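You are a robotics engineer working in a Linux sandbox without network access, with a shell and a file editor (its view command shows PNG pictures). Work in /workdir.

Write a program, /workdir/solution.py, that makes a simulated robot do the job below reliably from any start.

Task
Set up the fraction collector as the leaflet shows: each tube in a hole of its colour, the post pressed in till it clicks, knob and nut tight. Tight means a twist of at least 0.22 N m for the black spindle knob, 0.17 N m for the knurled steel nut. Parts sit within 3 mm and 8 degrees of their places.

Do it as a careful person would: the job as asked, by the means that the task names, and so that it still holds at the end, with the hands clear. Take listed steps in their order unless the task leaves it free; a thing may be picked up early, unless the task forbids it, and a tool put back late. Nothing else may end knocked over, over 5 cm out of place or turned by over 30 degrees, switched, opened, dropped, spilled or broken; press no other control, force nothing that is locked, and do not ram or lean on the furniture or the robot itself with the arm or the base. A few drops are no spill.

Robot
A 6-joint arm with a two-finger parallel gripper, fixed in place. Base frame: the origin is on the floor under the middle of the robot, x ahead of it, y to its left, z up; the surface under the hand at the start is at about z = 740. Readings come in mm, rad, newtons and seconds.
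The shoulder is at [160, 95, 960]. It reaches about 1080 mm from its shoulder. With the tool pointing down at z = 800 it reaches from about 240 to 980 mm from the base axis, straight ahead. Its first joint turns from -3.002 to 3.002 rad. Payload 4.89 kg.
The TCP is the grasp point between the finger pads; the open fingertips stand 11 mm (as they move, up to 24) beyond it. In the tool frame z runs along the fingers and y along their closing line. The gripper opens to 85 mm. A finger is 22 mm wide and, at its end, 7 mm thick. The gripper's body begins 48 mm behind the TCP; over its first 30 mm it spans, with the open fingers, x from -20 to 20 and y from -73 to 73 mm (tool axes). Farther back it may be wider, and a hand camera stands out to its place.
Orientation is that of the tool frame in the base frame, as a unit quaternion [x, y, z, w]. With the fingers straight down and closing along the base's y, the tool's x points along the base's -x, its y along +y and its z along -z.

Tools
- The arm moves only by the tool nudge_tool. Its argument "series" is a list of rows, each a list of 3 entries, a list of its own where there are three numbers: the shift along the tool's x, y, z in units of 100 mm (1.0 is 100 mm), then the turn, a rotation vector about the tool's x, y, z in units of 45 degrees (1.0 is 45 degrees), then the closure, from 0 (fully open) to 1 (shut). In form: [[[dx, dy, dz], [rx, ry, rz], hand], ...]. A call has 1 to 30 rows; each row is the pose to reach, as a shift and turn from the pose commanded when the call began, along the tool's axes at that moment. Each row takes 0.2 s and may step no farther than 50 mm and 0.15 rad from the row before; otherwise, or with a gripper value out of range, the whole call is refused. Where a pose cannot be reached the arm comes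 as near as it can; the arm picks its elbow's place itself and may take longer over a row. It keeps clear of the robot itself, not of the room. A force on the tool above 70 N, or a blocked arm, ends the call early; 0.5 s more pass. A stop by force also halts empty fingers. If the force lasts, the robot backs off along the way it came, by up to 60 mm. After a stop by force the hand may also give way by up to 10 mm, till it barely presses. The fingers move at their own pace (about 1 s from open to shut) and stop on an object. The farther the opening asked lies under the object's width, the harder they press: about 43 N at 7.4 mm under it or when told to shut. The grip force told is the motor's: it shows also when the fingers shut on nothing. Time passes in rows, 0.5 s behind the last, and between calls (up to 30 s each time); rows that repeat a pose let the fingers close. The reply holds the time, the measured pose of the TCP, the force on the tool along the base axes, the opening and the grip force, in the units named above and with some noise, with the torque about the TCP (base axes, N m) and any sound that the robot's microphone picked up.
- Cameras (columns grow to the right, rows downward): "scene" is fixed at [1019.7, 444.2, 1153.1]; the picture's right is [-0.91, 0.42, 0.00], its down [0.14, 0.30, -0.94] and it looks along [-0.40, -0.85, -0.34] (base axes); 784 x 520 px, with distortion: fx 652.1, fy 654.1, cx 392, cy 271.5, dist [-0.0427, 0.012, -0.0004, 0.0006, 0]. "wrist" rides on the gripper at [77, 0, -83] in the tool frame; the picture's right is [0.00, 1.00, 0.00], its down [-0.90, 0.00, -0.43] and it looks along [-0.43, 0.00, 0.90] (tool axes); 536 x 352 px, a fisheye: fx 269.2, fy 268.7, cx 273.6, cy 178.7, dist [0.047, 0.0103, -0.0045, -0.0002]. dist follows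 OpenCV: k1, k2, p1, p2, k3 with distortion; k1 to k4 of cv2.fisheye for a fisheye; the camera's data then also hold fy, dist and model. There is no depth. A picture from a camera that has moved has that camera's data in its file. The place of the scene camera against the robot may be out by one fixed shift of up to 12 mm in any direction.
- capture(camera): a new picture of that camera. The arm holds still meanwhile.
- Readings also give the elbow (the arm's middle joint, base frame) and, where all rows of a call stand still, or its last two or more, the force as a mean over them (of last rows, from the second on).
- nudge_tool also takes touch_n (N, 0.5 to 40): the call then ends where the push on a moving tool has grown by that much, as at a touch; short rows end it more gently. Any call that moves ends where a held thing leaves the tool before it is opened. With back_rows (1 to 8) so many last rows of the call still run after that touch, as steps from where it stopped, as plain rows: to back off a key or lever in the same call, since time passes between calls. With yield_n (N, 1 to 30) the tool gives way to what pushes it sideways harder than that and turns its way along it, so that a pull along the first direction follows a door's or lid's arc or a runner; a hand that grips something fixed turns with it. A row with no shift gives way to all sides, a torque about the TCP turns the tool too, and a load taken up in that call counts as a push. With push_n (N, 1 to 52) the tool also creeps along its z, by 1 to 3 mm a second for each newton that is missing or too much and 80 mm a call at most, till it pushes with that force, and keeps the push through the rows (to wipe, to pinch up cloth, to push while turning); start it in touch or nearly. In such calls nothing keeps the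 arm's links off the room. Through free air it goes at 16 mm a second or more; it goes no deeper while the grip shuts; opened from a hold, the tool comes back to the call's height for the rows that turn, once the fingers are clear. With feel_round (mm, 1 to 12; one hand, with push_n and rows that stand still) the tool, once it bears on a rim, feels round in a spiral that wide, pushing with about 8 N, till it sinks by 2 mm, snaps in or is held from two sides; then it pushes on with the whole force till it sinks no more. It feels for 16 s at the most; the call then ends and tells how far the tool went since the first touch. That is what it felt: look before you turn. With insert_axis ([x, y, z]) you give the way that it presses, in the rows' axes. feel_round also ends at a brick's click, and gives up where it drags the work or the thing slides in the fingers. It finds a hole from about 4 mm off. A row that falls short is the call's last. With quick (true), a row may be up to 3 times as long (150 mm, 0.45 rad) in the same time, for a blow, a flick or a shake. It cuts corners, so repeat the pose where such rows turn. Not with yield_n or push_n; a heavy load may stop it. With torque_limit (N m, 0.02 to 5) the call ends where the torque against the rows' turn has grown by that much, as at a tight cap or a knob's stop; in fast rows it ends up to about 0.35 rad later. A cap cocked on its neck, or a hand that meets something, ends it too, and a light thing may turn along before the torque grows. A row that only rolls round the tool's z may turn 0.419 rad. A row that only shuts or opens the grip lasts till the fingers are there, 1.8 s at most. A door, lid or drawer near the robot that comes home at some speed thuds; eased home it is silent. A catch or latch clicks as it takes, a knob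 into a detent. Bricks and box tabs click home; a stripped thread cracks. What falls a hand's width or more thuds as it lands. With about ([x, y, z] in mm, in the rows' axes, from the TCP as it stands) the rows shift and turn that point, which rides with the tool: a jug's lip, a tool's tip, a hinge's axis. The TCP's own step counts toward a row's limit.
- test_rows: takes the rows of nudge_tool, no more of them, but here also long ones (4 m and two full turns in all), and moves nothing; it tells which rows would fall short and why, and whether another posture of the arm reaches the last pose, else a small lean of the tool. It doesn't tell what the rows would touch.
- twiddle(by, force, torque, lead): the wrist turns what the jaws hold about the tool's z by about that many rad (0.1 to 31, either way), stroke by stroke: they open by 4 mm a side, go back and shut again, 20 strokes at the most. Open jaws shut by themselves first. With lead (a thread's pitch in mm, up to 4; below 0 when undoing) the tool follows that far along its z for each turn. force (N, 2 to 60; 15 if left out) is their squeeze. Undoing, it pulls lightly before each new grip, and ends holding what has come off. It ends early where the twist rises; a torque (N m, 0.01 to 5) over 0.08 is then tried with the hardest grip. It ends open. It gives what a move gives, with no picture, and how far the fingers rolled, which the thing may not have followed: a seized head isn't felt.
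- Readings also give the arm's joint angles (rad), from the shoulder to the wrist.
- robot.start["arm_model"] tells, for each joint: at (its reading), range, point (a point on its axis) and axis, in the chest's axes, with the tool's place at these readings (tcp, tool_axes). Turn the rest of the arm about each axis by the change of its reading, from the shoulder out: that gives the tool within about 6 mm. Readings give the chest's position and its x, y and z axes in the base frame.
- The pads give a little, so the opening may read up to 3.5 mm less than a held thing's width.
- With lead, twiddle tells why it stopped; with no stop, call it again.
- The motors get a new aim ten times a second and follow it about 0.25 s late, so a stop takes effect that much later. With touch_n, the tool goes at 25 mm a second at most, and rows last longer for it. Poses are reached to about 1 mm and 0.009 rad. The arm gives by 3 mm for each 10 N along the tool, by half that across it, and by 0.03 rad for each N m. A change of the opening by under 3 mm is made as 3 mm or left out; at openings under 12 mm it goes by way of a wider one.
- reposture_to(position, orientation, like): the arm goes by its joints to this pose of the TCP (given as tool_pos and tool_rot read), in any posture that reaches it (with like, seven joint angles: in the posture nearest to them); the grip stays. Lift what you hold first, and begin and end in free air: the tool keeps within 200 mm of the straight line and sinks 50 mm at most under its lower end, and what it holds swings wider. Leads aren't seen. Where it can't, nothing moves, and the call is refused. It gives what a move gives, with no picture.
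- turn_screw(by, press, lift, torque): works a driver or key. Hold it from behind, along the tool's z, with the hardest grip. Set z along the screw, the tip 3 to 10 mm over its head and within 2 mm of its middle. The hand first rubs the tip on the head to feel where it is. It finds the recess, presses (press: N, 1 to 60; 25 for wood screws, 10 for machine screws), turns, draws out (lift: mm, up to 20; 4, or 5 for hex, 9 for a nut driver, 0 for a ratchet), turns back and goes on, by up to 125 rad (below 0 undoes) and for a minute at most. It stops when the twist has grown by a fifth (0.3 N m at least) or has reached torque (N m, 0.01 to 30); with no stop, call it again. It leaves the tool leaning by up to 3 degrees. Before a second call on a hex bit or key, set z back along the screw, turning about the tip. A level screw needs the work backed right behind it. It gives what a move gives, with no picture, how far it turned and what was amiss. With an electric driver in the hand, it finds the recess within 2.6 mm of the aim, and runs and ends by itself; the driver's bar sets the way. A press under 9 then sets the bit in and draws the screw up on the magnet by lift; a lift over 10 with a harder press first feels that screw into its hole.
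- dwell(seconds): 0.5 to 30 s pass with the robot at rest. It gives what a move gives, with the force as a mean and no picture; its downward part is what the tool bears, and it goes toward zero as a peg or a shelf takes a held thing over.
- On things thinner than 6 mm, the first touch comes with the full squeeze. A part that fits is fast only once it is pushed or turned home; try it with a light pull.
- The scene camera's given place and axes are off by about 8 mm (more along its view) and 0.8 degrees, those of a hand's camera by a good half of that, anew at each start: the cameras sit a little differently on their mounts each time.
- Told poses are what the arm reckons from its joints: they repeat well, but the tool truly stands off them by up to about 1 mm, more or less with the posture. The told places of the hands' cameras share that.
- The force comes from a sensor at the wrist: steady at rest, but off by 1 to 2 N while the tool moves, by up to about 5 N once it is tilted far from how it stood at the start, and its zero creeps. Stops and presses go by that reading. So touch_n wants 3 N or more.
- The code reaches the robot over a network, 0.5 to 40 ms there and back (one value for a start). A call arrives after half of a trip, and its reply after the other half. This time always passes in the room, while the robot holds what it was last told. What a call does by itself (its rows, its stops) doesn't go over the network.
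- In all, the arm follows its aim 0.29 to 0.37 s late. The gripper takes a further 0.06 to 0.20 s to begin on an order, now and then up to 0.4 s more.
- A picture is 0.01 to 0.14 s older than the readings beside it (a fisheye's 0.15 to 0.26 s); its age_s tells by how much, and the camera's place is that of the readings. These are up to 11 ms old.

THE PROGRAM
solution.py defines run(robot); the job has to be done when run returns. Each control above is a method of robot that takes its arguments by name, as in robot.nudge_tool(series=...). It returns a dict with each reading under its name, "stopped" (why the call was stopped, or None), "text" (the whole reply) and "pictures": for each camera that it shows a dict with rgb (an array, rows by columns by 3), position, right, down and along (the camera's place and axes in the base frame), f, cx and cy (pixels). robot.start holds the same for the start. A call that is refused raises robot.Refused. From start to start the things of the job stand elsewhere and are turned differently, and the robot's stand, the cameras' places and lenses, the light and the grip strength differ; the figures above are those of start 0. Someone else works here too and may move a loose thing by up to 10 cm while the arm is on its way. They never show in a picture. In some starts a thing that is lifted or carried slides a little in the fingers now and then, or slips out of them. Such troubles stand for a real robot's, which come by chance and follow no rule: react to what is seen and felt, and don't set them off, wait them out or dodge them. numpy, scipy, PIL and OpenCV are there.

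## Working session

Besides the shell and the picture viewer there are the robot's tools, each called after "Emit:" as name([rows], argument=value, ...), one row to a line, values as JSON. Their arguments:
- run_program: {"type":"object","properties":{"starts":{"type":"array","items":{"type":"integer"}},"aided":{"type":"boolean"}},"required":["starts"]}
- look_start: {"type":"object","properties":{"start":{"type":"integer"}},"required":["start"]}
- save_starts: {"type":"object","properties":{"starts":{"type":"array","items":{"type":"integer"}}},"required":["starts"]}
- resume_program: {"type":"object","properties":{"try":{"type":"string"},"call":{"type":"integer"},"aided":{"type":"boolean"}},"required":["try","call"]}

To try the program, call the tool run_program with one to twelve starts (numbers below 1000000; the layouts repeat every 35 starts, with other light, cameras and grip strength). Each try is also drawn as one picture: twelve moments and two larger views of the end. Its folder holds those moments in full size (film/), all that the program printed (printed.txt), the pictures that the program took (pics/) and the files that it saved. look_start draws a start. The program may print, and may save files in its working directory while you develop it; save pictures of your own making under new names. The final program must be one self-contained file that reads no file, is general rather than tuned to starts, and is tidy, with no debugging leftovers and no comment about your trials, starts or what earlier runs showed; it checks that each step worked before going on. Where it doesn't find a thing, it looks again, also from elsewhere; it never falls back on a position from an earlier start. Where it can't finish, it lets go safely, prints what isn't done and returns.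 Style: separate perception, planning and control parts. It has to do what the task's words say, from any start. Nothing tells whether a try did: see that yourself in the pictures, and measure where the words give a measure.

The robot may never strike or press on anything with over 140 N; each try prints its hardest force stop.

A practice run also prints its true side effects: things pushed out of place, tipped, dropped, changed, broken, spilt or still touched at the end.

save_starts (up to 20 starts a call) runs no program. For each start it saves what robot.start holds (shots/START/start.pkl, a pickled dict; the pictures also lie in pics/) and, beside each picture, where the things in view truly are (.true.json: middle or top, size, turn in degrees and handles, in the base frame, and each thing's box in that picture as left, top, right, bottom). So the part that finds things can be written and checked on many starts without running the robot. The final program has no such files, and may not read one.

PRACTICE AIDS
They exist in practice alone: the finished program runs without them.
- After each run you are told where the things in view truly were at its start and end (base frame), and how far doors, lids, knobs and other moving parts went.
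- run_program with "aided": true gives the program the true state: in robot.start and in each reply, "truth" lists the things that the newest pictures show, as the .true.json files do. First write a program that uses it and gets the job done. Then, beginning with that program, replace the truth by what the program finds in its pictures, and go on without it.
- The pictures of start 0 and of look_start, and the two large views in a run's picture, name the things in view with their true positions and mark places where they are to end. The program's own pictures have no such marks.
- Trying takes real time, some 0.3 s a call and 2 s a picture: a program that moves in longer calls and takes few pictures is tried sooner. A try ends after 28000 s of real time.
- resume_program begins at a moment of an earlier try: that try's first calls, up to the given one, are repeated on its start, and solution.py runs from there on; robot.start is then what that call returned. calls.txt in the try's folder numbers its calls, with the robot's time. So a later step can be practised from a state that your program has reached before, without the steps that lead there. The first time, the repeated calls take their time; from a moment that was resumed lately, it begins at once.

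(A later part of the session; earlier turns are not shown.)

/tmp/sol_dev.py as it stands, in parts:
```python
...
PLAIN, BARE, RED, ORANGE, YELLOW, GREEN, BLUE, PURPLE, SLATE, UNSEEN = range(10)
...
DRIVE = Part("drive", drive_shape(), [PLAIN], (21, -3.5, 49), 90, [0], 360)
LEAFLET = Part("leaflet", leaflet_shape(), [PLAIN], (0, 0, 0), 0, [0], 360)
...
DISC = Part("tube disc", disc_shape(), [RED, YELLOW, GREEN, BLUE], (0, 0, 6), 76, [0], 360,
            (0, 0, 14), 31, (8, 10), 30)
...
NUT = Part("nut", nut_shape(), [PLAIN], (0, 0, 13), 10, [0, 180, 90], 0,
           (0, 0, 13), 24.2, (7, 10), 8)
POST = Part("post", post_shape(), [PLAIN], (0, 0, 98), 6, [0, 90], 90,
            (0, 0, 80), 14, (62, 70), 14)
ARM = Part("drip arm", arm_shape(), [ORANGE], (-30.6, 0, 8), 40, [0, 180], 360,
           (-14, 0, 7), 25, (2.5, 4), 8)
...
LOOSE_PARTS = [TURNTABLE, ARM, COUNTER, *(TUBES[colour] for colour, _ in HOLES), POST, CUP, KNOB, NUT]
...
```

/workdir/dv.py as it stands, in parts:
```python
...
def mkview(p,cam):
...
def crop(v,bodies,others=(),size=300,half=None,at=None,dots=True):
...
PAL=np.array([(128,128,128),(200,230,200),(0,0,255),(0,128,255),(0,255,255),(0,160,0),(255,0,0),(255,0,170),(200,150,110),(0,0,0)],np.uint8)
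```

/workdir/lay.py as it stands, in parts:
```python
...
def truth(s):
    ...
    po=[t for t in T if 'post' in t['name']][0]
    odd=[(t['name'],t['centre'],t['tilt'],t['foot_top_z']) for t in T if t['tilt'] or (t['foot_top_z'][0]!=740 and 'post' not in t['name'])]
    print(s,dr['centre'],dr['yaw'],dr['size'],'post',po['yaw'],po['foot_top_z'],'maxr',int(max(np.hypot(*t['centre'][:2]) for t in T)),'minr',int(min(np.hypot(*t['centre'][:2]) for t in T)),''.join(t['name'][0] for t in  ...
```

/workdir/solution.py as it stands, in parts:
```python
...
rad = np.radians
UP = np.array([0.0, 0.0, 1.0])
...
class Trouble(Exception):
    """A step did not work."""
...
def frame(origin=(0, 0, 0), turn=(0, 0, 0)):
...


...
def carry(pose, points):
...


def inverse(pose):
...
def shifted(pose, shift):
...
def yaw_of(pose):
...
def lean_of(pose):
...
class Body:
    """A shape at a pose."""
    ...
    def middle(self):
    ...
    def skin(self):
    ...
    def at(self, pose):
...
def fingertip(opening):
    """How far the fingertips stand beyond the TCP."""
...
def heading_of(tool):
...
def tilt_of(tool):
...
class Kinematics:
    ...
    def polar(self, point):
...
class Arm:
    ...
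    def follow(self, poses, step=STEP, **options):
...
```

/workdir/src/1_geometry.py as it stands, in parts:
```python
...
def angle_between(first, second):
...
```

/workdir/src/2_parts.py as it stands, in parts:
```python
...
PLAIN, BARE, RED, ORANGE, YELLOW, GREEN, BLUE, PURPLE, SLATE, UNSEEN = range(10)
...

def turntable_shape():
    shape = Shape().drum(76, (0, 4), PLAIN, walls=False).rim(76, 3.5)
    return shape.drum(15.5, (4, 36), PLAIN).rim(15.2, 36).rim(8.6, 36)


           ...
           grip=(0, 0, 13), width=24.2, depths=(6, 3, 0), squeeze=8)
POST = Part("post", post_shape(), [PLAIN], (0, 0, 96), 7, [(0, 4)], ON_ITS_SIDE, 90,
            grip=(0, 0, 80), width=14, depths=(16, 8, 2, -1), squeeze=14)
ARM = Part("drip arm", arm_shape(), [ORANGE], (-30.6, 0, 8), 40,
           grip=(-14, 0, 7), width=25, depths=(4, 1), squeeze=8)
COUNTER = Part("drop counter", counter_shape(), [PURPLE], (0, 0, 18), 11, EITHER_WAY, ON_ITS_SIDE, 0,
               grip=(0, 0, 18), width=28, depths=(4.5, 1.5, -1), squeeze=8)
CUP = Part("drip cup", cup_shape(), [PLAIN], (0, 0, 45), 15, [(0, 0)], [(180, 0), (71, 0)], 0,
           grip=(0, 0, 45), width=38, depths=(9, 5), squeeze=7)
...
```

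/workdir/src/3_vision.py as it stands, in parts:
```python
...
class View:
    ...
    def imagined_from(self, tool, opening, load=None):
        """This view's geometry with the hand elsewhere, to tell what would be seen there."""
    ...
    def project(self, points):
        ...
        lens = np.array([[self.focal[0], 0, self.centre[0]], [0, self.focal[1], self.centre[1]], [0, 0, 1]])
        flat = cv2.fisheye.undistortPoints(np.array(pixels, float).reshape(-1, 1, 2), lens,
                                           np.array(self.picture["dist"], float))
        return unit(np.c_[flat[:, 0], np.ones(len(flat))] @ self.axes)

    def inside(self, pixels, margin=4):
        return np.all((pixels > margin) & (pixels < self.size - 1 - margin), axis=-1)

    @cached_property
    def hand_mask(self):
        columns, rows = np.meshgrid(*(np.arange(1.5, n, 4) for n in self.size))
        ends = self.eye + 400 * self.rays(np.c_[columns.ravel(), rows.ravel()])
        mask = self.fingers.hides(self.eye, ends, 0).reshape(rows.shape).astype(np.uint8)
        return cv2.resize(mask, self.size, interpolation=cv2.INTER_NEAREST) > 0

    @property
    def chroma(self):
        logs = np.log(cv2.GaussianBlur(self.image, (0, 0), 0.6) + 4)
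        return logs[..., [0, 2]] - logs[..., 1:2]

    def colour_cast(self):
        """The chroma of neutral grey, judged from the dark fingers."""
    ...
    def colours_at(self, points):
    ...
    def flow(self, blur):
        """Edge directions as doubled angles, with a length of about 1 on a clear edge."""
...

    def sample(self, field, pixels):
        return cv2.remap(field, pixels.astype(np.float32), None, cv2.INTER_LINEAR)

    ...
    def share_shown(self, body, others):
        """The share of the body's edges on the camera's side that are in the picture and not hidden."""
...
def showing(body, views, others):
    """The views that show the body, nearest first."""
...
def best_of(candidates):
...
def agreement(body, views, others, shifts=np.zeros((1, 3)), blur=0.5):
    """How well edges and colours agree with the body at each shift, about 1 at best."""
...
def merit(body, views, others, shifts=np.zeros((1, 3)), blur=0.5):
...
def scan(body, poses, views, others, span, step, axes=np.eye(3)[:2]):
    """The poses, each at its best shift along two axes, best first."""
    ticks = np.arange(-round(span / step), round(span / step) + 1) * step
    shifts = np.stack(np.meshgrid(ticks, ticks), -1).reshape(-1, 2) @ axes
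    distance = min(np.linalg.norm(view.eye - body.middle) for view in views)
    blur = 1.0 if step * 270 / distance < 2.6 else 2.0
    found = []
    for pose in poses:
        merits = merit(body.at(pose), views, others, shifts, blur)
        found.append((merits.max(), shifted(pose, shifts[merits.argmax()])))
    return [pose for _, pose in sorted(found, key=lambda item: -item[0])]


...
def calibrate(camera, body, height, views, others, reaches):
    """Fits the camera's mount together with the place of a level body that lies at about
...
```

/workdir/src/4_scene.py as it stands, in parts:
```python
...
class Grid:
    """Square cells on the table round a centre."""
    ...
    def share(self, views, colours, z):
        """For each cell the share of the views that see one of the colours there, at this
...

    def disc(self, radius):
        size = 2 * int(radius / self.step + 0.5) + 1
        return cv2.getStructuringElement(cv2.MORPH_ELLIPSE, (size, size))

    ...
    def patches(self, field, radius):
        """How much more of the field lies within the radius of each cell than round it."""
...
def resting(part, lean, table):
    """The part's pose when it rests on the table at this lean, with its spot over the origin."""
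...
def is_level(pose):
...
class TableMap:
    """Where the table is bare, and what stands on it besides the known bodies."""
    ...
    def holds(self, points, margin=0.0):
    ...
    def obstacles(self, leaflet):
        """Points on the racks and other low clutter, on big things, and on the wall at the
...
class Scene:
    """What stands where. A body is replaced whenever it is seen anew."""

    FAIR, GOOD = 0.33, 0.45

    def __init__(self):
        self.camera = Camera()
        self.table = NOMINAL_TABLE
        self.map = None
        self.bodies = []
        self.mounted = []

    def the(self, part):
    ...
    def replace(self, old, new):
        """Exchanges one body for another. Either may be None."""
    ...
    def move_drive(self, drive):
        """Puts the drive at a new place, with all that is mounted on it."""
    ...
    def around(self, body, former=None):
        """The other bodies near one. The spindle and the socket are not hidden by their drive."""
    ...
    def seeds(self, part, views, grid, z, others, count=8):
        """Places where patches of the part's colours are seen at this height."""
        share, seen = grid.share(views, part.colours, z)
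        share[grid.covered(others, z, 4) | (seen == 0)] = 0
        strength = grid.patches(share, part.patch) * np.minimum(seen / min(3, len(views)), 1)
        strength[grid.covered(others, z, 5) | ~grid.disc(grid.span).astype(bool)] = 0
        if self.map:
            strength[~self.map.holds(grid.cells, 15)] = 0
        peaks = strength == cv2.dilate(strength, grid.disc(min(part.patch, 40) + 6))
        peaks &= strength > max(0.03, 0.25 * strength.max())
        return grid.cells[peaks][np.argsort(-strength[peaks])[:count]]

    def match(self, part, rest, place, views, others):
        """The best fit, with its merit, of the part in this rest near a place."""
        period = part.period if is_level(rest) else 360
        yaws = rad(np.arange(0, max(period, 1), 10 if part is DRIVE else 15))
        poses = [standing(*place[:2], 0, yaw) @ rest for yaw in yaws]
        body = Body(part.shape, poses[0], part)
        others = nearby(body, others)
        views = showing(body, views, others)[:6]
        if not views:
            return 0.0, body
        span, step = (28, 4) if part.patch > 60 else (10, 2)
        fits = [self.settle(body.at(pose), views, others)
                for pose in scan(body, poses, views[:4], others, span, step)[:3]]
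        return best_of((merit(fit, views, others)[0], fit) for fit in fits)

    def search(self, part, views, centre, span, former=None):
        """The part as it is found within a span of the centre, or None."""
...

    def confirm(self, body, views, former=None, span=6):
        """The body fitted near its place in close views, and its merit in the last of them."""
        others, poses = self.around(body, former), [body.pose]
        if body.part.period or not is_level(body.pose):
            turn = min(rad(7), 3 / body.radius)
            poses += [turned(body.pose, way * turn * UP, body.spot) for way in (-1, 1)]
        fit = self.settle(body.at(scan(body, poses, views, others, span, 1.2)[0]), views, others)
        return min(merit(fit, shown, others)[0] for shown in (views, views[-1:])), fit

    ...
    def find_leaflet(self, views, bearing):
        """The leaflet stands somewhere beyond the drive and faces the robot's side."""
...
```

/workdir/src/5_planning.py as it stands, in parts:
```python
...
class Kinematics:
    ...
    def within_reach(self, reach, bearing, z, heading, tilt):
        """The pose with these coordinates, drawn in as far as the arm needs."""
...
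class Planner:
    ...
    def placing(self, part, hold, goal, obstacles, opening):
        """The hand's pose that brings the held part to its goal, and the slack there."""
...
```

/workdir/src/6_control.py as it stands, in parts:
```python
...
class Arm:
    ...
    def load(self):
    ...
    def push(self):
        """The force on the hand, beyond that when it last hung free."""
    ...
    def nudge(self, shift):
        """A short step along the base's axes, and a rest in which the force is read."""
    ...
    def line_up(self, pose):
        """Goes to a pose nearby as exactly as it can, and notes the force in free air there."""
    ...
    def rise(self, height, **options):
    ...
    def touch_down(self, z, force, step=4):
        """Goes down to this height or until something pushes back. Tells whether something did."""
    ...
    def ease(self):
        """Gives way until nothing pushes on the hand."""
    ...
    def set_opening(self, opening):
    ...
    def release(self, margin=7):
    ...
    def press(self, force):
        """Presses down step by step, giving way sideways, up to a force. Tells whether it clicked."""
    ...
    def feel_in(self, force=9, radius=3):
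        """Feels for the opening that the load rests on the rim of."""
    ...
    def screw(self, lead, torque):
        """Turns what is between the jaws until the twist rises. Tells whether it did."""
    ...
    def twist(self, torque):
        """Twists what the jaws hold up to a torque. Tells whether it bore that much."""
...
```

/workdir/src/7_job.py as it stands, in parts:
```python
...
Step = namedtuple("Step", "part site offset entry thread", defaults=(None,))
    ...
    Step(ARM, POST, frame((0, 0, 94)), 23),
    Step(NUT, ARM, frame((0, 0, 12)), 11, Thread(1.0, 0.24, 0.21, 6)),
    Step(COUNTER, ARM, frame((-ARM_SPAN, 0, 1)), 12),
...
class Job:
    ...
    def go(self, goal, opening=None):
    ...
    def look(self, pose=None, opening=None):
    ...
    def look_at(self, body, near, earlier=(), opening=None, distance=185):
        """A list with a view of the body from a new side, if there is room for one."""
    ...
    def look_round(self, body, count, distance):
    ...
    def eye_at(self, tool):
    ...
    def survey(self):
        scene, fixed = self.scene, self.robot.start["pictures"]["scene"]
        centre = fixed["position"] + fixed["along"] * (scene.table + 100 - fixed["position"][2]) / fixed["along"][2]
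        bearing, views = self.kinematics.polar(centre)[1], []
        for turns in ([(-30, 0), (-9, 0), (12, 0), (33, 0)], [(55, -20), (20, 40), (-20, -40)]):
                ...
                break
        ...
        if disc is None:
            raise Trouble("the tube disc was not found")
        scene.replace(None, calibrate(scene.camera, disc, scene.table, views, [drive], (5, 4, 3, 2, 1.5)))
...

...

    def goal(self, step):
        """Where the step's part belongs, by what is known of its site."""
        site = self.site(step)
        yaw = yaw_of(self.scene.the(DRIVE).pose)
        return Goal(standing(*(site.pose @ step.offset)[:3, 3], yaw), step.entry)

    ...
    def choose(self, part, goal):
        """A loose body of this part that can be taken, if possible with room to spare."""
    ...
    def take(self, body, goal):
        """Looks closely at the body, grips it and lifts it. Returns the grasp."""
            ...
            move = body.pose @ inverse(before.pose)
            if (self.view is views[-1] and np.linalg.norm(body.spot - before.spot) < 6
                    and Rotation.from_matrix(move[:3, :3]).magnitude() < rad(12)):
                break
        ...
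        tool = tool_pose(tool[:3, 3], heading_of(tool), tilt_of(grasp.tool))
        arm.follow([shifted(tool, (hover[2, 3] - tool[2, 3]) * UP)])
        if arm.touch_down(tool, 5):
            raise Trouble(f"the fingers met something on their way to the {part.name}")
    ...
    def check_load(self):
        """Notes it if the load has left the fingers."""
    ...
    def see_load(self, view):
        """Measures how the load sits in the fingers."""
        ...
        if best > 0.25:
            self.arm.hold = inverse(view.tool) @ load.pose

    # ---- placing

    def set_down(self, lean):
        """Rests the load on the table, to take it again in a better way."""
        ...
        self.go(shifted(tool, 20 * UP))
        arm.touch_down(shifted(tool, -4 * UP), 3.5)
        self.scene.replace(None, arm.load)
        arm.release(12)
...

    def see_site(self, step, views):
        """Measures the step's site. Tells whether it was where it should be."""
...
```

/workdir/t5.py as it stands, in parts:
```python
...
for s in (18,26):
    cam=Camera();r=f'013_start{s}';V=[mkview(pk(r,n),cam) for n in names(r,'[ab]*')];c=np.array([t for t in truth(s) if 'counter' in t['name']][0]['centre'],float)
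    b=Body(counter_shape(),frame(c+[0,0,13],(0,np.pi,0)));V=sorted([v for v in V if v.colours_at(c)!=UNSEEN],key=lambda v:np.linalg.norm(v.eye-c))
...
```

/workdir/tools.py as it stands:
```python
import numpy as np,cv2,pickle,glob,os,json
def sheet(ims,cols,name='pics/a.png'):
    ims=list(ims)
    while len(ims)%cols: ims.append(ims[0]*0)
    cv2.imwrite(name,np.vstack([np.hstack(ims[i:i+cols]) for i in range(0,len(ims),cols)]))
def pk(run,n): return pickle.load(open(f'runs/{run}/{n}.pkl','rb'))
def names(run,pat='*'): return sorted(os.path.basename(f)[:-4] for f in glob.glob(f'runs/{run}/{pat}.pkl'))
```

```bash
cd /workdir; python - <<'EOF'
p='/workdir/src/7_job.py';s=open(p).read()
s=s[:s.index('    def see_site(self, step, views):')]
s=s.replace('''    Step(NUT, ARM, frame((0, 0, 12)), 11,''','''    Step(NUT, POST, frame((0, 0, 106)), 11,''')
s=s.replace('''        arm.follow([shifted(tool, (hover[2, 3] - tool[2, 3]) * UP)])
        if arm.touch_down(tool, 5):''','''        arm.line_up(shifted(tool, (hover[2, 3] - tool[2, 3]) * UP))
        if arm.touch_down(tool[2, 3], 5):''')
s=s.replace('''        arm.touch_down(shifted(tool, -4 * UP), 3.5)
''','''        arm.touch_down(tool[2, 3] - 4, 3.5, step=2)
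''')
s=s.replace('''            if (self.view is views[-1] and np.linalg.norm(body.spot - before.spot) < 6
                    and Rotation.from_matrix(move[:3, :3]).magnitude() < rad(12)):''','''            if (self.view is views[-1] and np.linalg.norm(body.spot - before.spot) < 6
                    and angle_between(body.pose, before.pose) < rad(12)):''')
s=s.replace('''            self.arm.hold = inverse(view.tool) @ load.pose
''','''            self.arm.hold = inverse(view.tool) @ load.pose
        view.load = self.arm.load
''')
s=s.replace('''    def goal(self, step):
        """Where the step's part belongs, by what is known of its site."""
        site = self.site(step)
        yaw''','''    def goal(self, step, site=None):
        """Where the step's part belongs, by what is known of its site."""
        site = site or self.site(step)
        yaw''')
s+='''    def seat(self, step, goal):
        """The hand's pose that has the load at its goal."""
        arm = self.arm
        tool, slack = self.planner.placing(arm.part, arm.hold, goal, self.planner.obstacles(), arm.part.width + 7)
        askew = step.thread and (abs(tilt_of(tool)) > rad(3) or np.hypot(*arm.hold[:2, 3]) > 1.5)
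        if slack < -3 or askew:
            self.set_down(0.0)
            raise Trouble(f"the {step.part.name} sat badly in the fingers")
        return tool

    def align(self, step):
        """Looks at the load and its site, and brings the one over the other.
        Returns the goal and the hand's pose for it."""
        arm, scene = self.arm, self.scene
        for _ in range(3):
            site = self.site(step)
            hover = shifted(self.seat(step, self.goal(step)), (step.entry + 12) * UP)
            shown = self.view.imagined_from(hover, arm.opening, arm.load.at(hover @ arm.hold)).share_shown(site, scene.around(site))
            views = []
            for _ in range(1 if shown > 0.4 else 2):
                for view in self.look_at(site, hover, [self.eye_at(hover)] * (shown > 0.4) + [view.eye for view in views]):
                    self.see_load(view)
                    views.append(view)
            hover = shifted(self.seat(step, self.goal(step)), (step.entry + 12) * UP)
            self.see_load(self.look(hover))
            best, fit = scene.confirm(site, views + [self.view] * (shown > 0.4))
            if best > scene.SOME:
                goal = self.goal(step, fit)
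                return goal, self.seat(step, goal)
            self.find_drive()
        raise Trouble(f"the place for the {step.part.name} was not seen")

    def find_drive(self):
        scene, drive = self.scene, self.scene.the(DRIVE)
        views = self.look_round(drive, 3, 330)
        for view in views:
            view.load = self.arm.load and self.arm.load.at(view.tool @ self.arm.hold)
        best, found = scene.confirm(drive, views, span=14)
        if best < scene.SOME:
            raise Trouble("the drive is not where it was")
        scene.move_drive(found)

    def insert(self, step, seat):
        """Lowers the load into its place, feeling for the way. Tells whether it got there."""
        arm, start = self.arm, step.thread.start if step.thread else 0
        arm.line_up(shifted(seat, (step.entry + 4) * UP))
        for attempt in range(5):
            arm.touch_down(seat[2, 3] - 3, 4, step=3)
            self.check_load()
            if arm.tool[2, 3] < seat[2, 3] + start + 2:
                return True
            if np.hypot(*arm.push[:2]) < 1.5 or attempt == 2:
                arm.feel_in()
                arm.nudge(0 * UP)
            arm.ease()
        return False

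    def tighten(self, step):
        arm, thread = self.arm, step.thread
        self.scene.mounted.append(self.scene.replace(None, arm.load))
        arm.part = None
        for _ in range(3):
            arm.screw(thread.lead, thread.torque)
            arm.set_opening(0)
            if not arm.holds(step.part):
                break
            if arm.twist(thread.least):
                return True
        return False

    def place(self, step):
        arm, scene, part = self.arm, self.scene, step.part
        goal, seat = self.align(step)
        if not self.insert(step, seat):
            arm.rise(seat[2, 3] + step.entry + 12 - arm.tool[2, 3])
            raise Trouble(f"the {part.name} did not go in")
        if part is POST and not arm.press(40):
            raise Trouble("the post did not click")
        arm.ease()
        if step.thread:
            tight = self.tighten(step)
            scene.replace(scene.the(part), None)
            arm.set_opening(part.width + 7)
        else:
            arm.release()
        body = Body(part.shape, goal.pose, part)
        arm.rise(np.clip(body.skin[:, 2].max() + 16 - arm.tool[2, 3] + fingertip(part.width), 30, 80))
        best, fit = scene.confirm(body, [self.look()], span=4)
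        if best < scene.SOME or np.linalg.norm(fit.middle - body.middle) > 3:
            raise Trouble(f"the {part.name} is not seen in its place")
        scene.mounted.append(scene.replace(None, fit))

    # ---- the whole

    def carry_out(self, step):
        arm = self.arm
        for _ in range(self.TRIES):
            try:
                for _ in range(4):
                    if arm.part:
                        return self.place(step)
                    grasp = self.take(self.choose(step.part, self.goal(step)), self.goal(step))
                    if grasp.lean is not None:
                        self.set_down(grasp.lean)
            except (Trouble, self.robot.Refused) as trouble:
                print(f"Trying again: {trouble}.")
        raise Trouble(f"the {step.part.name} could not be fitted")

    def withdraw(self):
        """Lets go of any load on the table, and takes the hand well clear."""
        if self.arm.part:
            self.set_down(0.0)
        reach, bearing = self.kinematics.polar(self.arm.tool[:3, 3])
        self.go(self.kinematics.within_reach(min(reach, 520), bearing, self.scene.table + 330, bearing, 0))

    def run(self):
        for action in (self.assemble, self.withdraw):
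            try:
                action()
            except (Trouble, self.robot.Refused) as trouble:
                print(f"Stopped: {trouble}.")
        print("Not done: " + ", ".join(step.part.name for step in self.left) if self.left else "All is set up.")

    def assemble(self):
        self.survey()
        while self.left:
            self.carry_out(self.left[0])
            self.left.pop(0)


def run(robot):
    Job(robot).run()
'''
open(p,'w').write(s)
p='/workdir/src/4_scene.py';s=open(p).read()
s=s.replace("FAIR, GOOD = 0.33, 0.45","SOME, FAIR, GOOD = 0.25, 0.33, 0.45")
open(p,'w').write(s)
EOF
cat > src/dev_hook.py <<'EOF'


# ---- development only
import time, pickle, traceback
_log=open('log.txt','w');_n=[0]
np.set_printoptions(precision=1,suppress=True,linewidth=220)
def L(*a): print(*a,file=_log,flush=True)
def _ps(P): return '%.1f,%.1f,%.1f'%(P[0,3],P[1,3],P[2,3]-740)
def _tl(T): return _ps(T)+' h%.0f t%.1f'%(np.degrees(heading_of(T)),np.degrees(tilt_of(T)))
def _b(b): return 'None' if b is None else '%s(%s y%.1f%s)'%(b.part.name,_ps(b.pose),np.degrees(yaw_of(b.pose)),'' if lean_of(b.pose)<.02 else ' l%.0f'%np.degrees(lean_of(b.pose)))
_STD=('t','tool_pos','tool_rot','ft_force','wrist_torque','grip_width','grip_force','joint angles','elbow',"joints allow a turn about the tool's z of",'chest position','chest axes')
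def _extra(r): return [x for x in r['text'].split('\n') if x.split(':')[0] not in _STD and x.strip()]
_PARTS={p.name:p for p in [DRIVE,SPINDLE,POST_SOCKET,LEAFLET,DISC,*LOOSE_PARTS]}
def _wrap(cls,name,after=None,before=None):
    f=getattr(cls,name)
    def g(self,*a,**k):
        if before: before(self,*a,**k)
        t=time.process_time();r=f(self,*a,**k)
        if after: after(self,r,time.process_time()-t,*a,**k)
        return r
    setattr(cls,name,g)
class _Rob:
    def __init__(s,r): s.r=r;s.start=r.start;s.Refused=r.Refused;s.n=0
    def __getattr__(s,name):
        def f(**k):
            s.n+=1;r=getattr(s.r,name)(**k)
            if name!='capture':
                T=frame(r['tool_pos'],Rotation.from_quat(r['tool_rot']).as_rotvec());o={a:b for a,b in k.items() if a not in('series','insert_axis')}
                L('  .%d t%.0f %s n%d %s F%s Tz%.2f w%.1f/%.0f'%(s.n,r['t'],o or '',len(k.get('series',[])),_tl(T),np.array(r['ft_force']),r['wrist_torque'][2],r['grip_width'],r['grip_force']),*_extra(r))
            return r
        return f
def _look(self,v,dt,*a,**k):
    _n[0]+=1;v.n=_n[0];p=dict(v.picture);ok,j=cv2.imencode('.png',p['rgb']);p['rgb']=j
    pickle.dump(dict(picture=p,tool=v.tool,w=self.arm.reading['grip_width'],mount=self.scene.camera.mount,cast=self.scene.camera.cast,table=self.scene.table,
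        bodies=[(b.part.name,b.pose,b in self.scene.mounted) for b in self.scene.bodies],part=self.arm.part and self.arm.part.name,hold=self.arm.hold),open('v%03d.pkl'%_n[0],'wb'))
    L(' view',_n[0],_tl(v.tool))
_wrap(Job,'look',_look)
_wrap(Job,'carry_out',before=lambda s,st:L('== STEP',st.part.name,'call',s.robot.n))
_wrap(Job,'survey',lambda s,r,dt:L('survey %.0fs table %.1f mount'%(dt,s.scene.table),s.scene.camera.mount*[1,1,1,1e3,1e3,1e3],*map(_b,s.scene.bodies)))
_wrap(Scene,'search',lambda s,r,dt,p,v,*a,**k:L(' search',p.name,_b(r),'%.2f'%merit(r,showing(r,v,s.around(r,*a[2:]))[:6],s.around(r,*a[2:]))[0] if r else '','%.0fs'%dt))
_wrap(Scene,'confirm',lambda s,r,dt,b,v,*a,**k:L(' confirm',[getattr(x,'n',0) for x in v],'%.2f'%r[0],_b(r[1]),'d',r[1].origin-b.origin))
_wrap(Scene,'held',lambda s,r,dt,b,v:L(' held %.2f'%r[0],'d',(r[1].origin-b.origin)@v.tool[:3,:3],'a%.1f'%np.degrees(angle_between(r[1].pose,b.pose))))
_wrap(Planner,'grasp',lambda s,r,dt,b,g:L(' grasp',_b(b),_tl(r.tool),'o%.0f'%r.opening,r.lean,'slack %.1f %.1fs'%(r.slack,dt)))
_wrap(Job,'insert',before=lambda s,st,seat:L(' insert seat',_tl(seat)))
_wrap(Job,'set_down',before=lambda s,l:L(' set_down',l))
_init=Trouble.__init__
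def _tr(self,*a): L('!! TROUBLE',*a);_init(self,*a)
Trouble.__init__=_tr
def run(robot):
    try: Job(_Rob(robot)).run()
    except Exception: L(traceback.format_exc());print(traceback.format_exc()[-500:])
EOF
cat > build.sh <<'EOF'
#!/bin/bash
# build.sh [dev]
cd /workdir
cat src/[0-9]*.py > solution.py
[ "$1" = dev ] && cat src/dev_hook.py >> solution.py
python -m py_compile solution.py && (python -m pyflakes solution.py 2>/dev/null; wc -l solution.py)
EOF
chmod +x build.sh; ./build.sh dev
cat > t4.py <<'EOF'
from dv import *
KEY={'drive':'drive','turntable':'turntable','tube disc':'disc','knob':'knob','nut':'nut','post':'post','drip arm':'arm','drop counter':'counter','drip cup':'cup'}
def err(b,s):
    k=KEY.get(b.part.name,b.part.name.split()[0]+' coll');c=[np.array(t['centre']) for t in truth(s) if k in t['name']]
    return min(np.linalg.norm(x[:2]-b.middle[:2]) for x in c) if c else -1
for s in map(int,sys.argv[1:]):
    sc=Scene();cam=sc.camera;r=f'013_start{s}';A=[mkview(pk(r,n),cam) for n in names(r,'a*')];B=[mkview(pk(r,n),cam) for n in names(r,'b[1-7]')]
    cam.cast=np.median([v.colour_cast() for v in A],0)
    dr=[t for t in truth(s) if 'drive' in t['name']][0];c=np.array(dr['centre'])+[40,40,0];t=time.time();V=A+B;out=[]
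    def find(part,V,c,span=560):
        b=sc.search(part,V,c,span);nm=part.name.split()[0 if 'tube' in part.name[3:] else -1]
        if b is None: out.append(nm+' NONE');return None
        ot=sc.around(b);out.append('%s %d e%.0f%s'%(nm,100*merit(b,showing(b,V,ot)[:6],ot)[0],err(b,s),'' if lean_of(b.pose)<.1 else '@%d'%np.degrees(lean_of(b.pose))));return b
    dv=sc.replace(None,find(DRIVE,A,c));d=find(DISC,V,dv.middle,600)
    sc.replace(None,calibrate(cam,d,740,V,[dv],(5,4,3,2,1.5)))
    dv=sc.replace(dv,sc.confirm(dv,showing(dv,V,[])[5::-1],span=12)[1])
    m,L=sc.find_leaflet(B,np.arctan2(c[1],c[0]-60));sc.replace(None,L);sc.map=TableMap(dv.middle,V,740)
    for part in LOOSE_PARTS: sc.replace(None,find(part,V,carry(L.pose,(0,-170,0))))
    print(s,'leaflet %.2f'%m,'; '.join(out),round(time.time()-t),flush=True)
EOF
export OMP_NUM_THREADS=1; (python t4.py 0 7 9 16 & sleep 1; python t4.py 18 20 26 31; wait) 2>&1 | tail -20
```

```text
1752 solution.py
0 leaflet 0.89 drive 41 e4; disc 54 e2; turntable 68 e0; arm 71 e1; counter 73 e0; yellow 64 e1; blue 67 e1; blue 60 e1; red 62 e1; red 61 e1; green 59 e1; green 57 e0; green 56 e0; knob 65 e1; cup 65 e1; nut 53 e-1; post NONE 26
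18 leaflet 0.89 drive 53 e6; disc 54 e2; turntable 69 e1; arm 66 e2; counter 55 e1@179; yellow 63 e2; blue 57 e2; blue 57 e2; red 61 e1; red 59 e1; green 57 e1; green 57 e1; green 54 e1; knob 68 e1; cup 67 e1; nut 55 e-1; post 51 e600@84 32
20 leaflet 0.92 drive 47 e16; disc 37 e10; turntable 64 e1; arm 73 e0; counter 71 e1; yellow 68 e1; blue 67 e1; blue 58 e1; red 65 e1; red 57 e1; green 62 e0; green 60 e1; green 59 e1; knob 73 e1; cup 72 e2; nut 63 e-1; post 70 e632@88 22
7 leaflet 0.78 drive 53 e4; disc 54 e2; turntable 59 e1; arm 75 e1; counter 59 e1; yellow 40 e1@47; blue 56 e1; blue 51 e1; red 52 e1; red 49 e1; green 53 e1; green 53 e1; green 46 e2; knob 67 e0; cup 62 e1; nut 62 e-1; post 43 e288@89 36
9 leaflet 0.84 drive 47 e2; disc 57 e2; turntable 73 e2; arm 73 e1; counter 68 e2; yellow 58 e-1; blue 67 e2; blue 62 e3; red 62 e2; red 58 e1; green 60 e2; green 58 e2; green 57 e2; knob 67 e2; cup 64 e1; nut 63 e2; post 42 e2 22
26 leaflet 0.91 drive 56 e5; disc 60 e4; turntable 72 e1; arm 79 e1; counter 50 e1@179; yellow 64 e1; blue 65 e2; blue 44 e2@90; red 65 e0; red 62 e1; green 59 e2; green 59 e1; green 58 e1; knob 64 e1; cup 69 e1; nut 65 e-1; post 34 e171@91 34
16 leaflet 0.87 drive 37 e7; disc 35 e5; turntable 69 e3; arm 69 e2; counter 66 e2; yellow 58 e3; blue 54 e3; blue 49 e2; red 53 e1; red 52 e3; green 53 e3; green 51 e2; green 49 e2; knob 62 e3; cup 60 e2; nut 54 e-1; post 40 e3 22
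31 leaflet 0.84 drive 55 e6; disc 55 e4; turntable 54 e1; arm 74 e2; counter 59 e2; yellow 55 e2; blue 53 e1; blue 50 e2; red 49 e2; red 47 e3; green 50 e2; green 47 e3; green 46 e2; knob 58 e1; cup 62 e1; nut 55 e-1; post 43 e267@90 21
```

```bash
cd /workdir; cat > t7.py <<'EOF'
from dv import *
ims=[]
for s in (0,18,20,7,26,31):
    sc=Scene();cam=sc.camera;r=f'013_start{s}';A=[mkview(pk(r,n),cam) for n in names(r,'a*')];B=[mkview(pk(r,n),cam) for n in names(r,'b[1-7]')]
    cam.cast=np.median([v.colour_cast() for v in A],0);V=A+B
    dr=[t for t in truth(s) if 'drive' in t['name']][0];c=np.array(dr['centre'])
    dv=sc.replace(None,sc.search(DRIVE,A,c,300));d=sc.search(DISC,V,dv.middle,600);calibrate(cam,d,740,V,[dv],(5,4,3,2,1.5))
    po=[t for t in truth(s) if 'post' in t['name']][0];rest=resting(POST,0,744)
    m,b=sc.match(POST,rest,np.array(po['centre']),V,[]);S=showing(b,V,[])
    print(s,po['centre'],po['foot_top_z'],'%.2f'%m,b.origin,len(S),[x.round(2) for x in agreement(b,S[:6],[])])
    g=Grid(c,560,4);sh,seen=g.share(V,[PLAIN],840);i=np.unravel_index(np.linalg.norm(g.cells[...,:2]-po['centre'][:2],axis=2).argmin(),sh.shape);print('  share',sh[i],seen[i],g.patches(sh,7)[i])
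    for v in (S*4)[:3]:
        ims.append(crop(v,[b],size=170,dots=False));w=copy.copy(v);w.picture=dict(v.picture,rgb=PAL[v.colours][:,:,::-1]);ims.append(crop(w,[b],size=170,dots=False))
sheet(ims,6)
EOF
python t7.py
```

```text
0 [909.0, -180.0, 802.0] [744.0, 860.0] 0.43 [ 908.968 -180.145  744.537] 7 [array([0.41]), array([0.48])]
  share 0.2857143 7 0.2695601701197042
18 [714.0, 507.0, 802.0] [744.0, 860.0] 0.41 [712.802 508.075 744.466] 6 [array([0.38]), array([0.61])]
  share 0.8333333 6 0.3884520765343403
20 [444.0, 482.0, 802.0] [744.0, 860.0] 0.44 [443.351 481.279 742.856] 7 [array([0.42]), array([0.43])]
  share 0.6 5 0.5377262237384849
7 [685.0, 113.0, 802.0] [744.0, 860.0] 0.41 [685.642 112.564 745.369] 8 [array([0.39]), array([0.43])]
  share 1.0 6 0.5082032480930312
26 [174.0, 852.0, 802.0] [744.0, 860.0] 0.45 [175.432 852.253 744.   ] 5 [array([0.43]), array([0.43])]
  share 0.25 4 0.30282805246465344
31 [535.0, 101.0, 802.0] [744.0, 860.0] 0.38 [534.847 100.092 744.734] 6 [array([0.34]), array([0.83])]
  share 0.8 5 0.6983372118678028
```

View /workdir/pics/a.png

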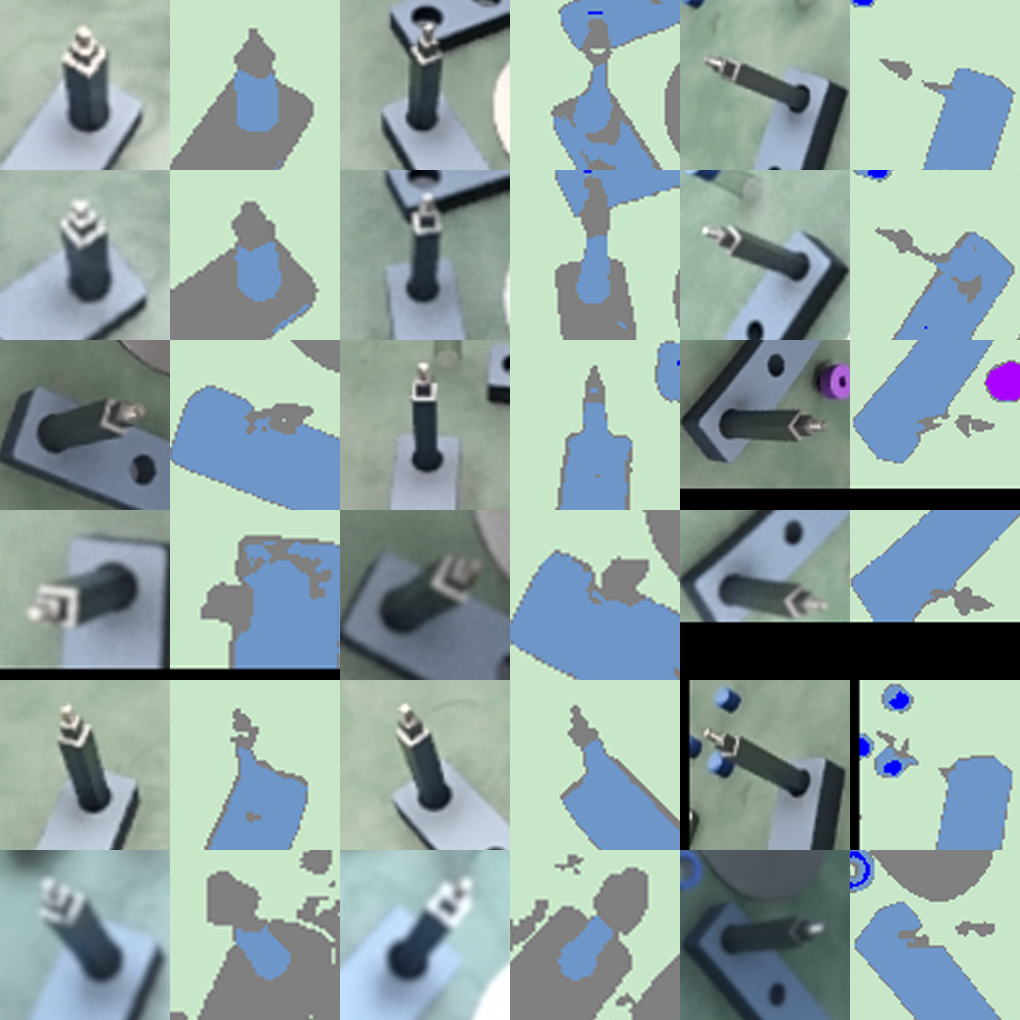

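```bash
cd /workdir; python - <<'EOF'
p='/workdir/src/3_vision.py';s=open(p).read()
s=s.replace('''    def sample(self, field, pixels):''','''    @cached_property
    def detail(self):
        """How dense the edges are round each pixel."""
        return cv2.GaussianBlur(np.linalg.norm(self.flow(0.5), axis=2), (0, 0), 2.0) * ~self.hand_mask

    def sample(self, field, pixels):''')
open(p,'w').write(s)
p='/workdir/src/4_scene.py';s=open(p).read()
s=s.replace('''    def disc(self, radius):''','''    def detail(self, views, z):
        """For each cell how much detail all the views that see it have there, at this height."""
        total, seen = 0, 0
        for view in views:
            shown = view.colours_at(self.cells + z * UP) != UNSEEN
            total += shown * np.log(view.sample(view.detail, view.project(self.cells + z * UP)) + 0.05)
            seen += shown
        return np.exp(total / np.maximum(seen, 1)).astype(np.float32) * (seen > 0)

    def disc(self, radius):''')
s=s.replace('''        strength = grid.patches(share, part.patch) * np.minimum(seen / min(3, len(views)), 1)
''','''        strength = grid.detail(views, z) if part is POST else grid.patches(share, part.patch)
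        strength *= np.minimum(seen / min(3, len(views)), 1)
''')
s=s.replace('''        """Places where patches of the part's colours are seen at this height."""''','''        """Places where patches of the part's colours are seen at this height. The post mirrors
        the table, and is sought by the detail of its top."""''')
s=s.replace('''        views = showing(body, views, others)[:6]
        if not views:''','''        enough, views = min(3, len(views)), showing(body, views, others)[:6]
        if not views:''')
s=s.replace('''        return best_of((merit(fit, views, others)[0], fit) for fit in fits)

    def search''','''        return best_of((merit(fit, views, others)[0] * min(1, len(views) / enough), fit) for fit in fits)

    def search''')
old=s[s.index('        found = []\n        for rests in'):s.index('    def confirm(')]
new='''        best, body = 0.0, None
        for rests, lead in [(part.rests, 1.0)] + [([rest], 1.25) for rest in part.rare_rests]:
            poses = [resting(part, rad(lean), self.table + height) for lean, height in rests]
            fit, found = best_of(self.match(part, rest, seed, views, others) for rest in poses
                                 for seed in self.seeds(part, views, grid, carry(rest, part.spot)[2], others))
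            if fit > max(self.FAIR, best * (lead if body and is_level(body.pose) else 1)):
                best, body = fit, found
            if best > self.GOOD:
                break
        return body

'''
s=s.replace(old,new)
open(p,'w').write(s)
p='/workdir/src/2_parts.py';s=open(p).read()
s=s.replace('[PLAIN], (0, 0, 96), 7,','[PLAIN], (0, 0, 100), 7,')
open(p,'w').write(s)
EOF
export OMP_NUM_THREADS=1; (python t4.py 0 7 9 16 & sleep 1; python t4.py 18 20 26 31; wait) 2>&1 | sed 's/turntable.*cup/../' | tail -20
```

```text
0 leaflet 0.89 drive 41 e4; disc 54 e2; .. 65 e1; nut 53 e-1; post 42 e0 21
18 leaflet 0.89 drive 53 e6; disc 54 e2; .. 67 e1; nut 55 e-1; post 40 e2 25
20 leaflet 0.92 drive 47 e16; disc 37 e10; .. 72 e2; nut 63 e-1; post 43 e1 21
7 leaflet 0.78 drive 53 e4; disc 54 e2; .. 62 e1; nut 62 e-1; post 40 e1 31
9 leaflet 0.84 drive 47 e2; disc 57 e2; .. 64 e1; nut 63 e2; post 42 e2 25
26 leaflet 0.91 drive 56 e5; disc 60 e4; .. 69 e1; nut 65 e-1; post 45 e1 34
16 leaflet 0.87 drive 37 e7; disc 35 e5; .. 60 e2; nut 54 e-1; post 40 e3 23
31 leaflet 0.84 drive 55 e6; disc 55 e4; .. 62 e1; nut 55 e-1; post 38 e1 32
```

```bash
cd /workdir; ./build.sh dev
```

```text
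1768 solution.py
```

Emit:
run_program(starts=[0])

```text
start 0: the program ran to its end; ended at 111 s after 42 calls; force stops 0; side effects: fc table is still touched; picture: runs/014_start0/film.png
truly, at the start (base frame, mm): collector drive middle [655.0, -414.0, 802.0], turned -135.0 degrees; silver turntable middle [793.0, -239.0, 758.0], turned -138.0 degrees; black tube disc middle [396.0, -592.0, 750.0], turned -36.0 degrees; red collection tube middle [1013.0, -346.0, 775.0], turned -49.0 degrees; red collection tube middle [502.0, -272.0, 775.0], turned 9.0 degrees; green collection tube middle [1006.0, -200.0, 775.0], turned 166.0 degrees; green collection tube middle [492.0, -466.0, 775.0], turned 161.0 degrees; green collection tube middle [850.0, -426.0, 775.0], turned 140.0 degrees; yellow collection tube middle [604.0, -666.0, 775.0], turned 21.0 degrees; blue collection tube middle [863.0, -41.0, 775.0], turned -175.0 degrees; blue collection tube middle [561.0, -311.0, 775.0], turned 165.0 degrees; orange drip arm middle [391.0, -395.0, 746.0], turned 22.0 degrees; purple drop counter middle [750.0, -92.0, 752.0], turned -115.0 degrees; steel drip cup middle [639.0, 17.0, 765.0], turned -89.0 degrees; black spindle knob middle [789.0, -475.0, 751.0], turned -127.0 degrees; square post middle [909.0, -180.0, 802.0], turned -135.0 degrees
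truly, at the end (base frame, mm): collector drive middle [655.0, -414.0, 802.0], turned -135.0 degrees; silver turntable middle [793.0, -238.0, 808.0], turned -138.0 degrees; black tube disc middle [396.0, -592.0, 750.0], turned -36.0 degrees; red collection tube middle [1013.0, -346.0, 775.0], turned -49.0 degrees; red collection tube middle [502.0, -272.0, 775.0], turned 9.0 degrees; green collection tube middle [1006.0, -200.0, 775.0], turned 166.0 degrees; green collection tube middle [492.0, -466.0, 775.0], turned 161.0 degrees; green collection tube middle [850.0, -426.0, 775.0], turned 140.0 degrees; yellow collection tube middle [604.0, -666.0, 775.0], turned 21.0 degrees; blue collection tube middle [863.0, -41.0, 775.0], turned -175.0 degrees; blue collection tube middle [561.0, -311.0, 775.0], turned 165.0 degrees; orange drip arm middle [391.0, -395.0, 746.0], turned 22.0 degrees; purple drop counter middle [750.0, -92.0, 752.0], turned -115.0 degrees; steel drip cup middle [639.0, 17.0, 765.0], turned -89.0 degrees; black spindle knob middle [789.0, -475.0, 751.0], turned -127.0 degrees; square post middle [909.0, -180.0, 802.0], turned -135.0 degrees
tion.py", line 1686, in carry_out
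    return self.place(step)
           ~~~~~~~~~~^^^^^^
  File "solution.py", line 1658, in place
    goal, seat = self.align(step)
                 ~~~~~~~~~~^^^^^^
  File "solution.py", line 1606, in align
    for view in self.look_at(site, hover, [self.eye_at(hover)] * (shown > 0.4) + [view.eye for view in views]):
                                          ~~~~~~~~~~~~~~~~~~~~~^~~~~~~~~~~~~~~
TypeError: can't multiply sequence by non-int of type 'numpy.bool'
```

```bash
cd /workdir; cut -c1-260 runs/014_start0/log.txt | head -120
```

```text
  .1 t3  n12 267.9,-376.2,329.5 h-61 t-0.3 F[-0.1  0.6 -0.4] Tz-0.01 w85.2/0 mean force: [-0.47, 0.14, -0.64]
 view 1 267.9,-376.2,329.5 h-61 t-0.3
  .3 t5  n7 389.2,-276.2,329.6 h-40 t0.4 F[-0.8  0.  -0.3] Tz-0.01 w85.2/0 mean force: [-0.24, 0.22, -0.27]
 view 2 389.2,-276.2,329.6 h-40 t0.4
  .5 t7  n7 466.6,-140.0,330.8 h-19 t-0.1 F[-0.3  0.1  0.2] Tz-0.01 w85.2/0 mean force: [0.07, 0.17, -0.09]
 view 3 466.6,-140.0,330.8 h-19 t-0.1
  .7 t9  n8 490.0,14.4,329.6 h2 t-0.1 F[-0.4 -0.1  0. ] Tz-0.01 w85.2/0 mean force: [-0.3, -0.23, 0.06]
 view 4 490.0,14.4,329.6 h2 t-0.1
 search drive drive(675.1,-403.3,-3.9 y-134.9) 0.44 7s
  .9 t19  n13 840.0,-23.1,329.5 h-72 t-0.3 F[ 0.3 -0.5 -0.3] Tz-0.01 w85.2/0 mean force: [0.37, -0.19, -0.23]
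 view 5 840.0,-23.1,329.5 h-72 t-0.3
  .11 t23  n13 826.3,-146.6,329.4 h-1 t0.1 F[-0.2 -0.3 -0.6] Tz-0.01 w85.2/0 mean force: [-0.11, -0.22, -0.73]
 view 6 826.3,-146.6,329.4 h-1 t0.1
  .13 t28  n22 773.5,-315.3,330.6 h-134 t-0.1 F[-0.2  0.6  0. ] Tz0.00 w85.2/0 mean force: [-0.25, 0.21, -0.25]
 view 7 773.5,-315.3,330.6 h-134 t-0.1
  .15 t32  n17 701.1,-445.4,330.5 h-35 t-0.3 F[-0.2  0.3 -0.5] Tz-0.01 w85.2/0 mean force: [-0.27, -0.02, -0.66]
 view 8 701.1,-445.4,330.5 h-35 t-0.3
  .17 t34  n10 520.4,-629.7,331.0 h-79 t0.2 F[ 0.  -0.2 -0.4] Tz-0.01 w85.2/0 mean force: [-0.5, -0.49, -0.25]
 view 9 520.4,-629.7,331.0 h-79 t0.2
  .19 t40  n24 603.9,-559.3,329.8 h64 t-0.0 F[-0.1  0.6 -0.4] Tz-0.02 w85.2/0 mean force: [-0.11, 0.49, -0.49]
 view 10 603.9,-559.3,329.8 h64 t-0.0
 search tube disc tube disc(397.9,-593.6,-6.5 y-34.0) 0.54 4s
 confirm [2, 6, 7, 10, 9, 8] 0.56 drive(671.9,-402.5,0.2 y-135.0) d [-3.3  0.8  4.1]
 search turntable turntable(793.3,-239.1,1.2 y0.0) 0.66 0s
 search drip arm drip arm(418.9,-384.4,-0.3 y21.5) 0.67 1s
 search drop counter drop counter(750.1,-91.4,0.7 y0.0) 0.75 0s
 search yellow tube yellow tube(603.5,-666.3,0.0 y0.0) 0.61 0s
 search blue tube blue tube(560.3,-311.0,1.3 y0.0) 0.68 0s
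 search blue tube blue tube(863.6,-40.5,-0.2 y0.0) 0.58 0s
 search red tube red tube(1013.9,-346.6,-0.2 y-0.0) 0.61 0s
 search red tube red tube(501.5,-271.3,0.9 y0.0) 0.59 0s
 search green tube green tube(1006.0,-200.3,-0.3 y0.0) 0.59 0s
 search green tube green tube(491.3,-465.6,0.6 y-0.0) 0.59 0s
 search green tube green tube(850.0,-425.8,0.3 y0.0) 0.58 0s
 search knob knob(788.3,-475.3,1.2 y-0.0) 0.66 1s
 search drip cup drip cup(638.5,18.2,-1.6 y-0.0) 0.69 1s
 search nut nut(596.8,-215.2,0.2 y-0.0) 0.55 1s
 search post post(909.1,-179.9,4.0 y43.2) 0.42 6s
  .21 t64  n15 404.9,-581.4,81.3 h60 t-0.1 F[-0.6 -0.4 -0.4] Tz0.00 w85.2/0 mean force: [-0.39, -0.47, -0.83]
 view 11 404.9,-581.4,81.3 h60 t-0.1
  .23 t67  n13 340.9,-480.4,55.9 h59 t0.3 F[ 0.1 -0.3  0.5] Tz0.00 w85.2/0 mean force: [-0.04, -0.43, -0.06]
 view 12 340.9,-480.4,55.9 h59 t0.3
  .25 t71  n15 519.4,-545.0,55.1 h80 t-0.2 F[-0.6 -0.7 -0.6] Tz0.00 w85.2/0 mean force: [-0.42, -0.73, -0.9]
 view 13 519.4,-545.0,55.1 h80 t-0.2
  .27 t77  n30 428.9,-499.8,180.4 h-84 t-0.1 F[ 0.1 -0.8 -0.7] Tz0.00 w85.2/0 mean force: [-0.24, -0.47, -0.54]
  .28 t83  n23 370.6,-460.9,55.9 h159 t0.0 F[-0.3  0.  -0.3] Tz-0.01 w85.2/0 mean force: [-0.19, -0.22, -0.65]
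 view 14 370.6,-460.9,55.9 h159 t0.0
  .30 t87  n16 330.9,-680.2,86.4 h159 t34.4 F[ 1.1 -1.3  0.1] Tz-0.09 w85.2/0 mean force: [0.98, -1.46, -0.4]
 view 15 330.9,-680.2,86.4 h159 t34.4
 confirm [14, 15] 0.82 tube disc(395.9,-593.6,0.7 y-35.6) d [ 0.8 -1.6  0.8]
survey 30s table 740.2 mount [ 3.4 -3.7 -4.9  3.2  9.2  3. ] leaflet(763.9,-546.9,0.0 y-135.3) tube disc(395.9,-592.2,0.2 y-35.7) turntable(792.9,-239.7,1.0 y0.0) drip arm(419.2,-384.9,-0.7 y21.5) drop counter(749.8,-92.2,0.5 y0.0) yellow tube(603.5,-666.6,-0.
== STEP turntable call 31
 grasp turntable(792.9,-239.7,1.0 y0.0) 792.9,-239.7,40.5 h-18 t0.0 o44 None slack 14.0 0.3s
  .32 t96  n30 779.4,-432.0,181.6 h-31 t2.9 F[-0.7 -0.5 -0.4] Tz0.01 w43.6/0 mean force: [-0.62, -0.03, -0.53]
  .33 t98  n7 808.9,-398.4,97.5 h-18 t-0.0 F[-0.4  0.  -0.1] Tz0.00 w43.6/0 mean force: [-0.02, -0.11, -0.46]
 view 16 808.9,-398.4,97.5 h-18 t-0.0
  .35 t101  n13 792.3,-239.6,75.4 h-18 t0.1 F[-0.5 -0.1  0. ] Tz-0.01 w43.6/0 mean force: [-0.22, -0.26, -0.43]
 view 17 792.3,-239.6,75.4 h-18 t0.1
 confirm [16, 17] 0.70 turntable(793.3,-238.8,0.0 y0.0) d [ 0.4  0.8 -0.9]
  .37 t102  n3 792.9,-238.7,75.5 h-18 t0.1 F[-0.8  0.5 -0.3] Tz0.00 w43.6/0 mean force: [-0.61, 0.33, -0.35]
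  .38 t104  n3 793.9,-239.4,74.7 h-18 t-0.4 F[-0.1 -0.5 -0.2] Tz0.01 w43.6/0 mean force: [0.02, -0.44, -0.24]
  .39 t105  n3 792.7,-238.8,74.7 h-18 t0.1 F[ 0.1  0.3 -1. ] Tz0.00 w43.6/0 mean force: [0.08, -0.01, -0.78]
  .40 t108 {'touch_n': 5} n11 793.1,-238.9,39.8 h-18 t0.1 F[-0.1 -0.2 -0.9] Tz-0.01 w43.6/0 mean force: [-0.3, -0.24, -0.92]
  .41 t109  n3 793.0,-238.9,39.9 h-18 t0.1 F[-0.5  0.3  0.2] Tz-0.02 w32.0/43 mean force: [-0.43, -0.17, -0.47]
  .42 t111  n6 792.8,-238.7,89.7 h-18 t0.1 F[-0.5 -0.1 -3.4] Tz0.00 w32.0/43 mean force: [-0.57, -0.13, -3.15]
Traceback (most recent call last):
  File "solution.py", line 1767, in run
    try: Job(_Rob(robot)).run()
         ~~~~~~~~~~~~~~~~~~~~^^
  File "solution.py", line 1704, in run
    action()
    ~~~~~~^^
  File "solution.py", line 1712, in assemble
    self.carry_out(self.left[0])
    ~~~~~~~~~~~~~~^^^^^^^^^^^^^^
  File "solution.py", line 1735, in g
    t=time.process_time();r=f(self,*a,**k)
                            ~^^^^^^^^^^^^^
  File "solution.py", line 1686, in carry_out
    return self.place(step)
           ~~~~~~~~~~^^^^^^
  File "solution.py", line 1658, in place
    goal, seat = self.align(step)
                 ~~~~~~~~~~^^^^^^
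  File "solution.py", line 1606, in align
    for view in self.look_at(site, hover, [self.eye_at(hover)] * (shown > 0.4) + [view.eye for view in views]):
                                          ~~~~~~~~~~~~~~~~~~~~~^~~~~~~~~~~~~~~
TypeError: can't multiply sequence by non-int of type 'numpy.bool'
```

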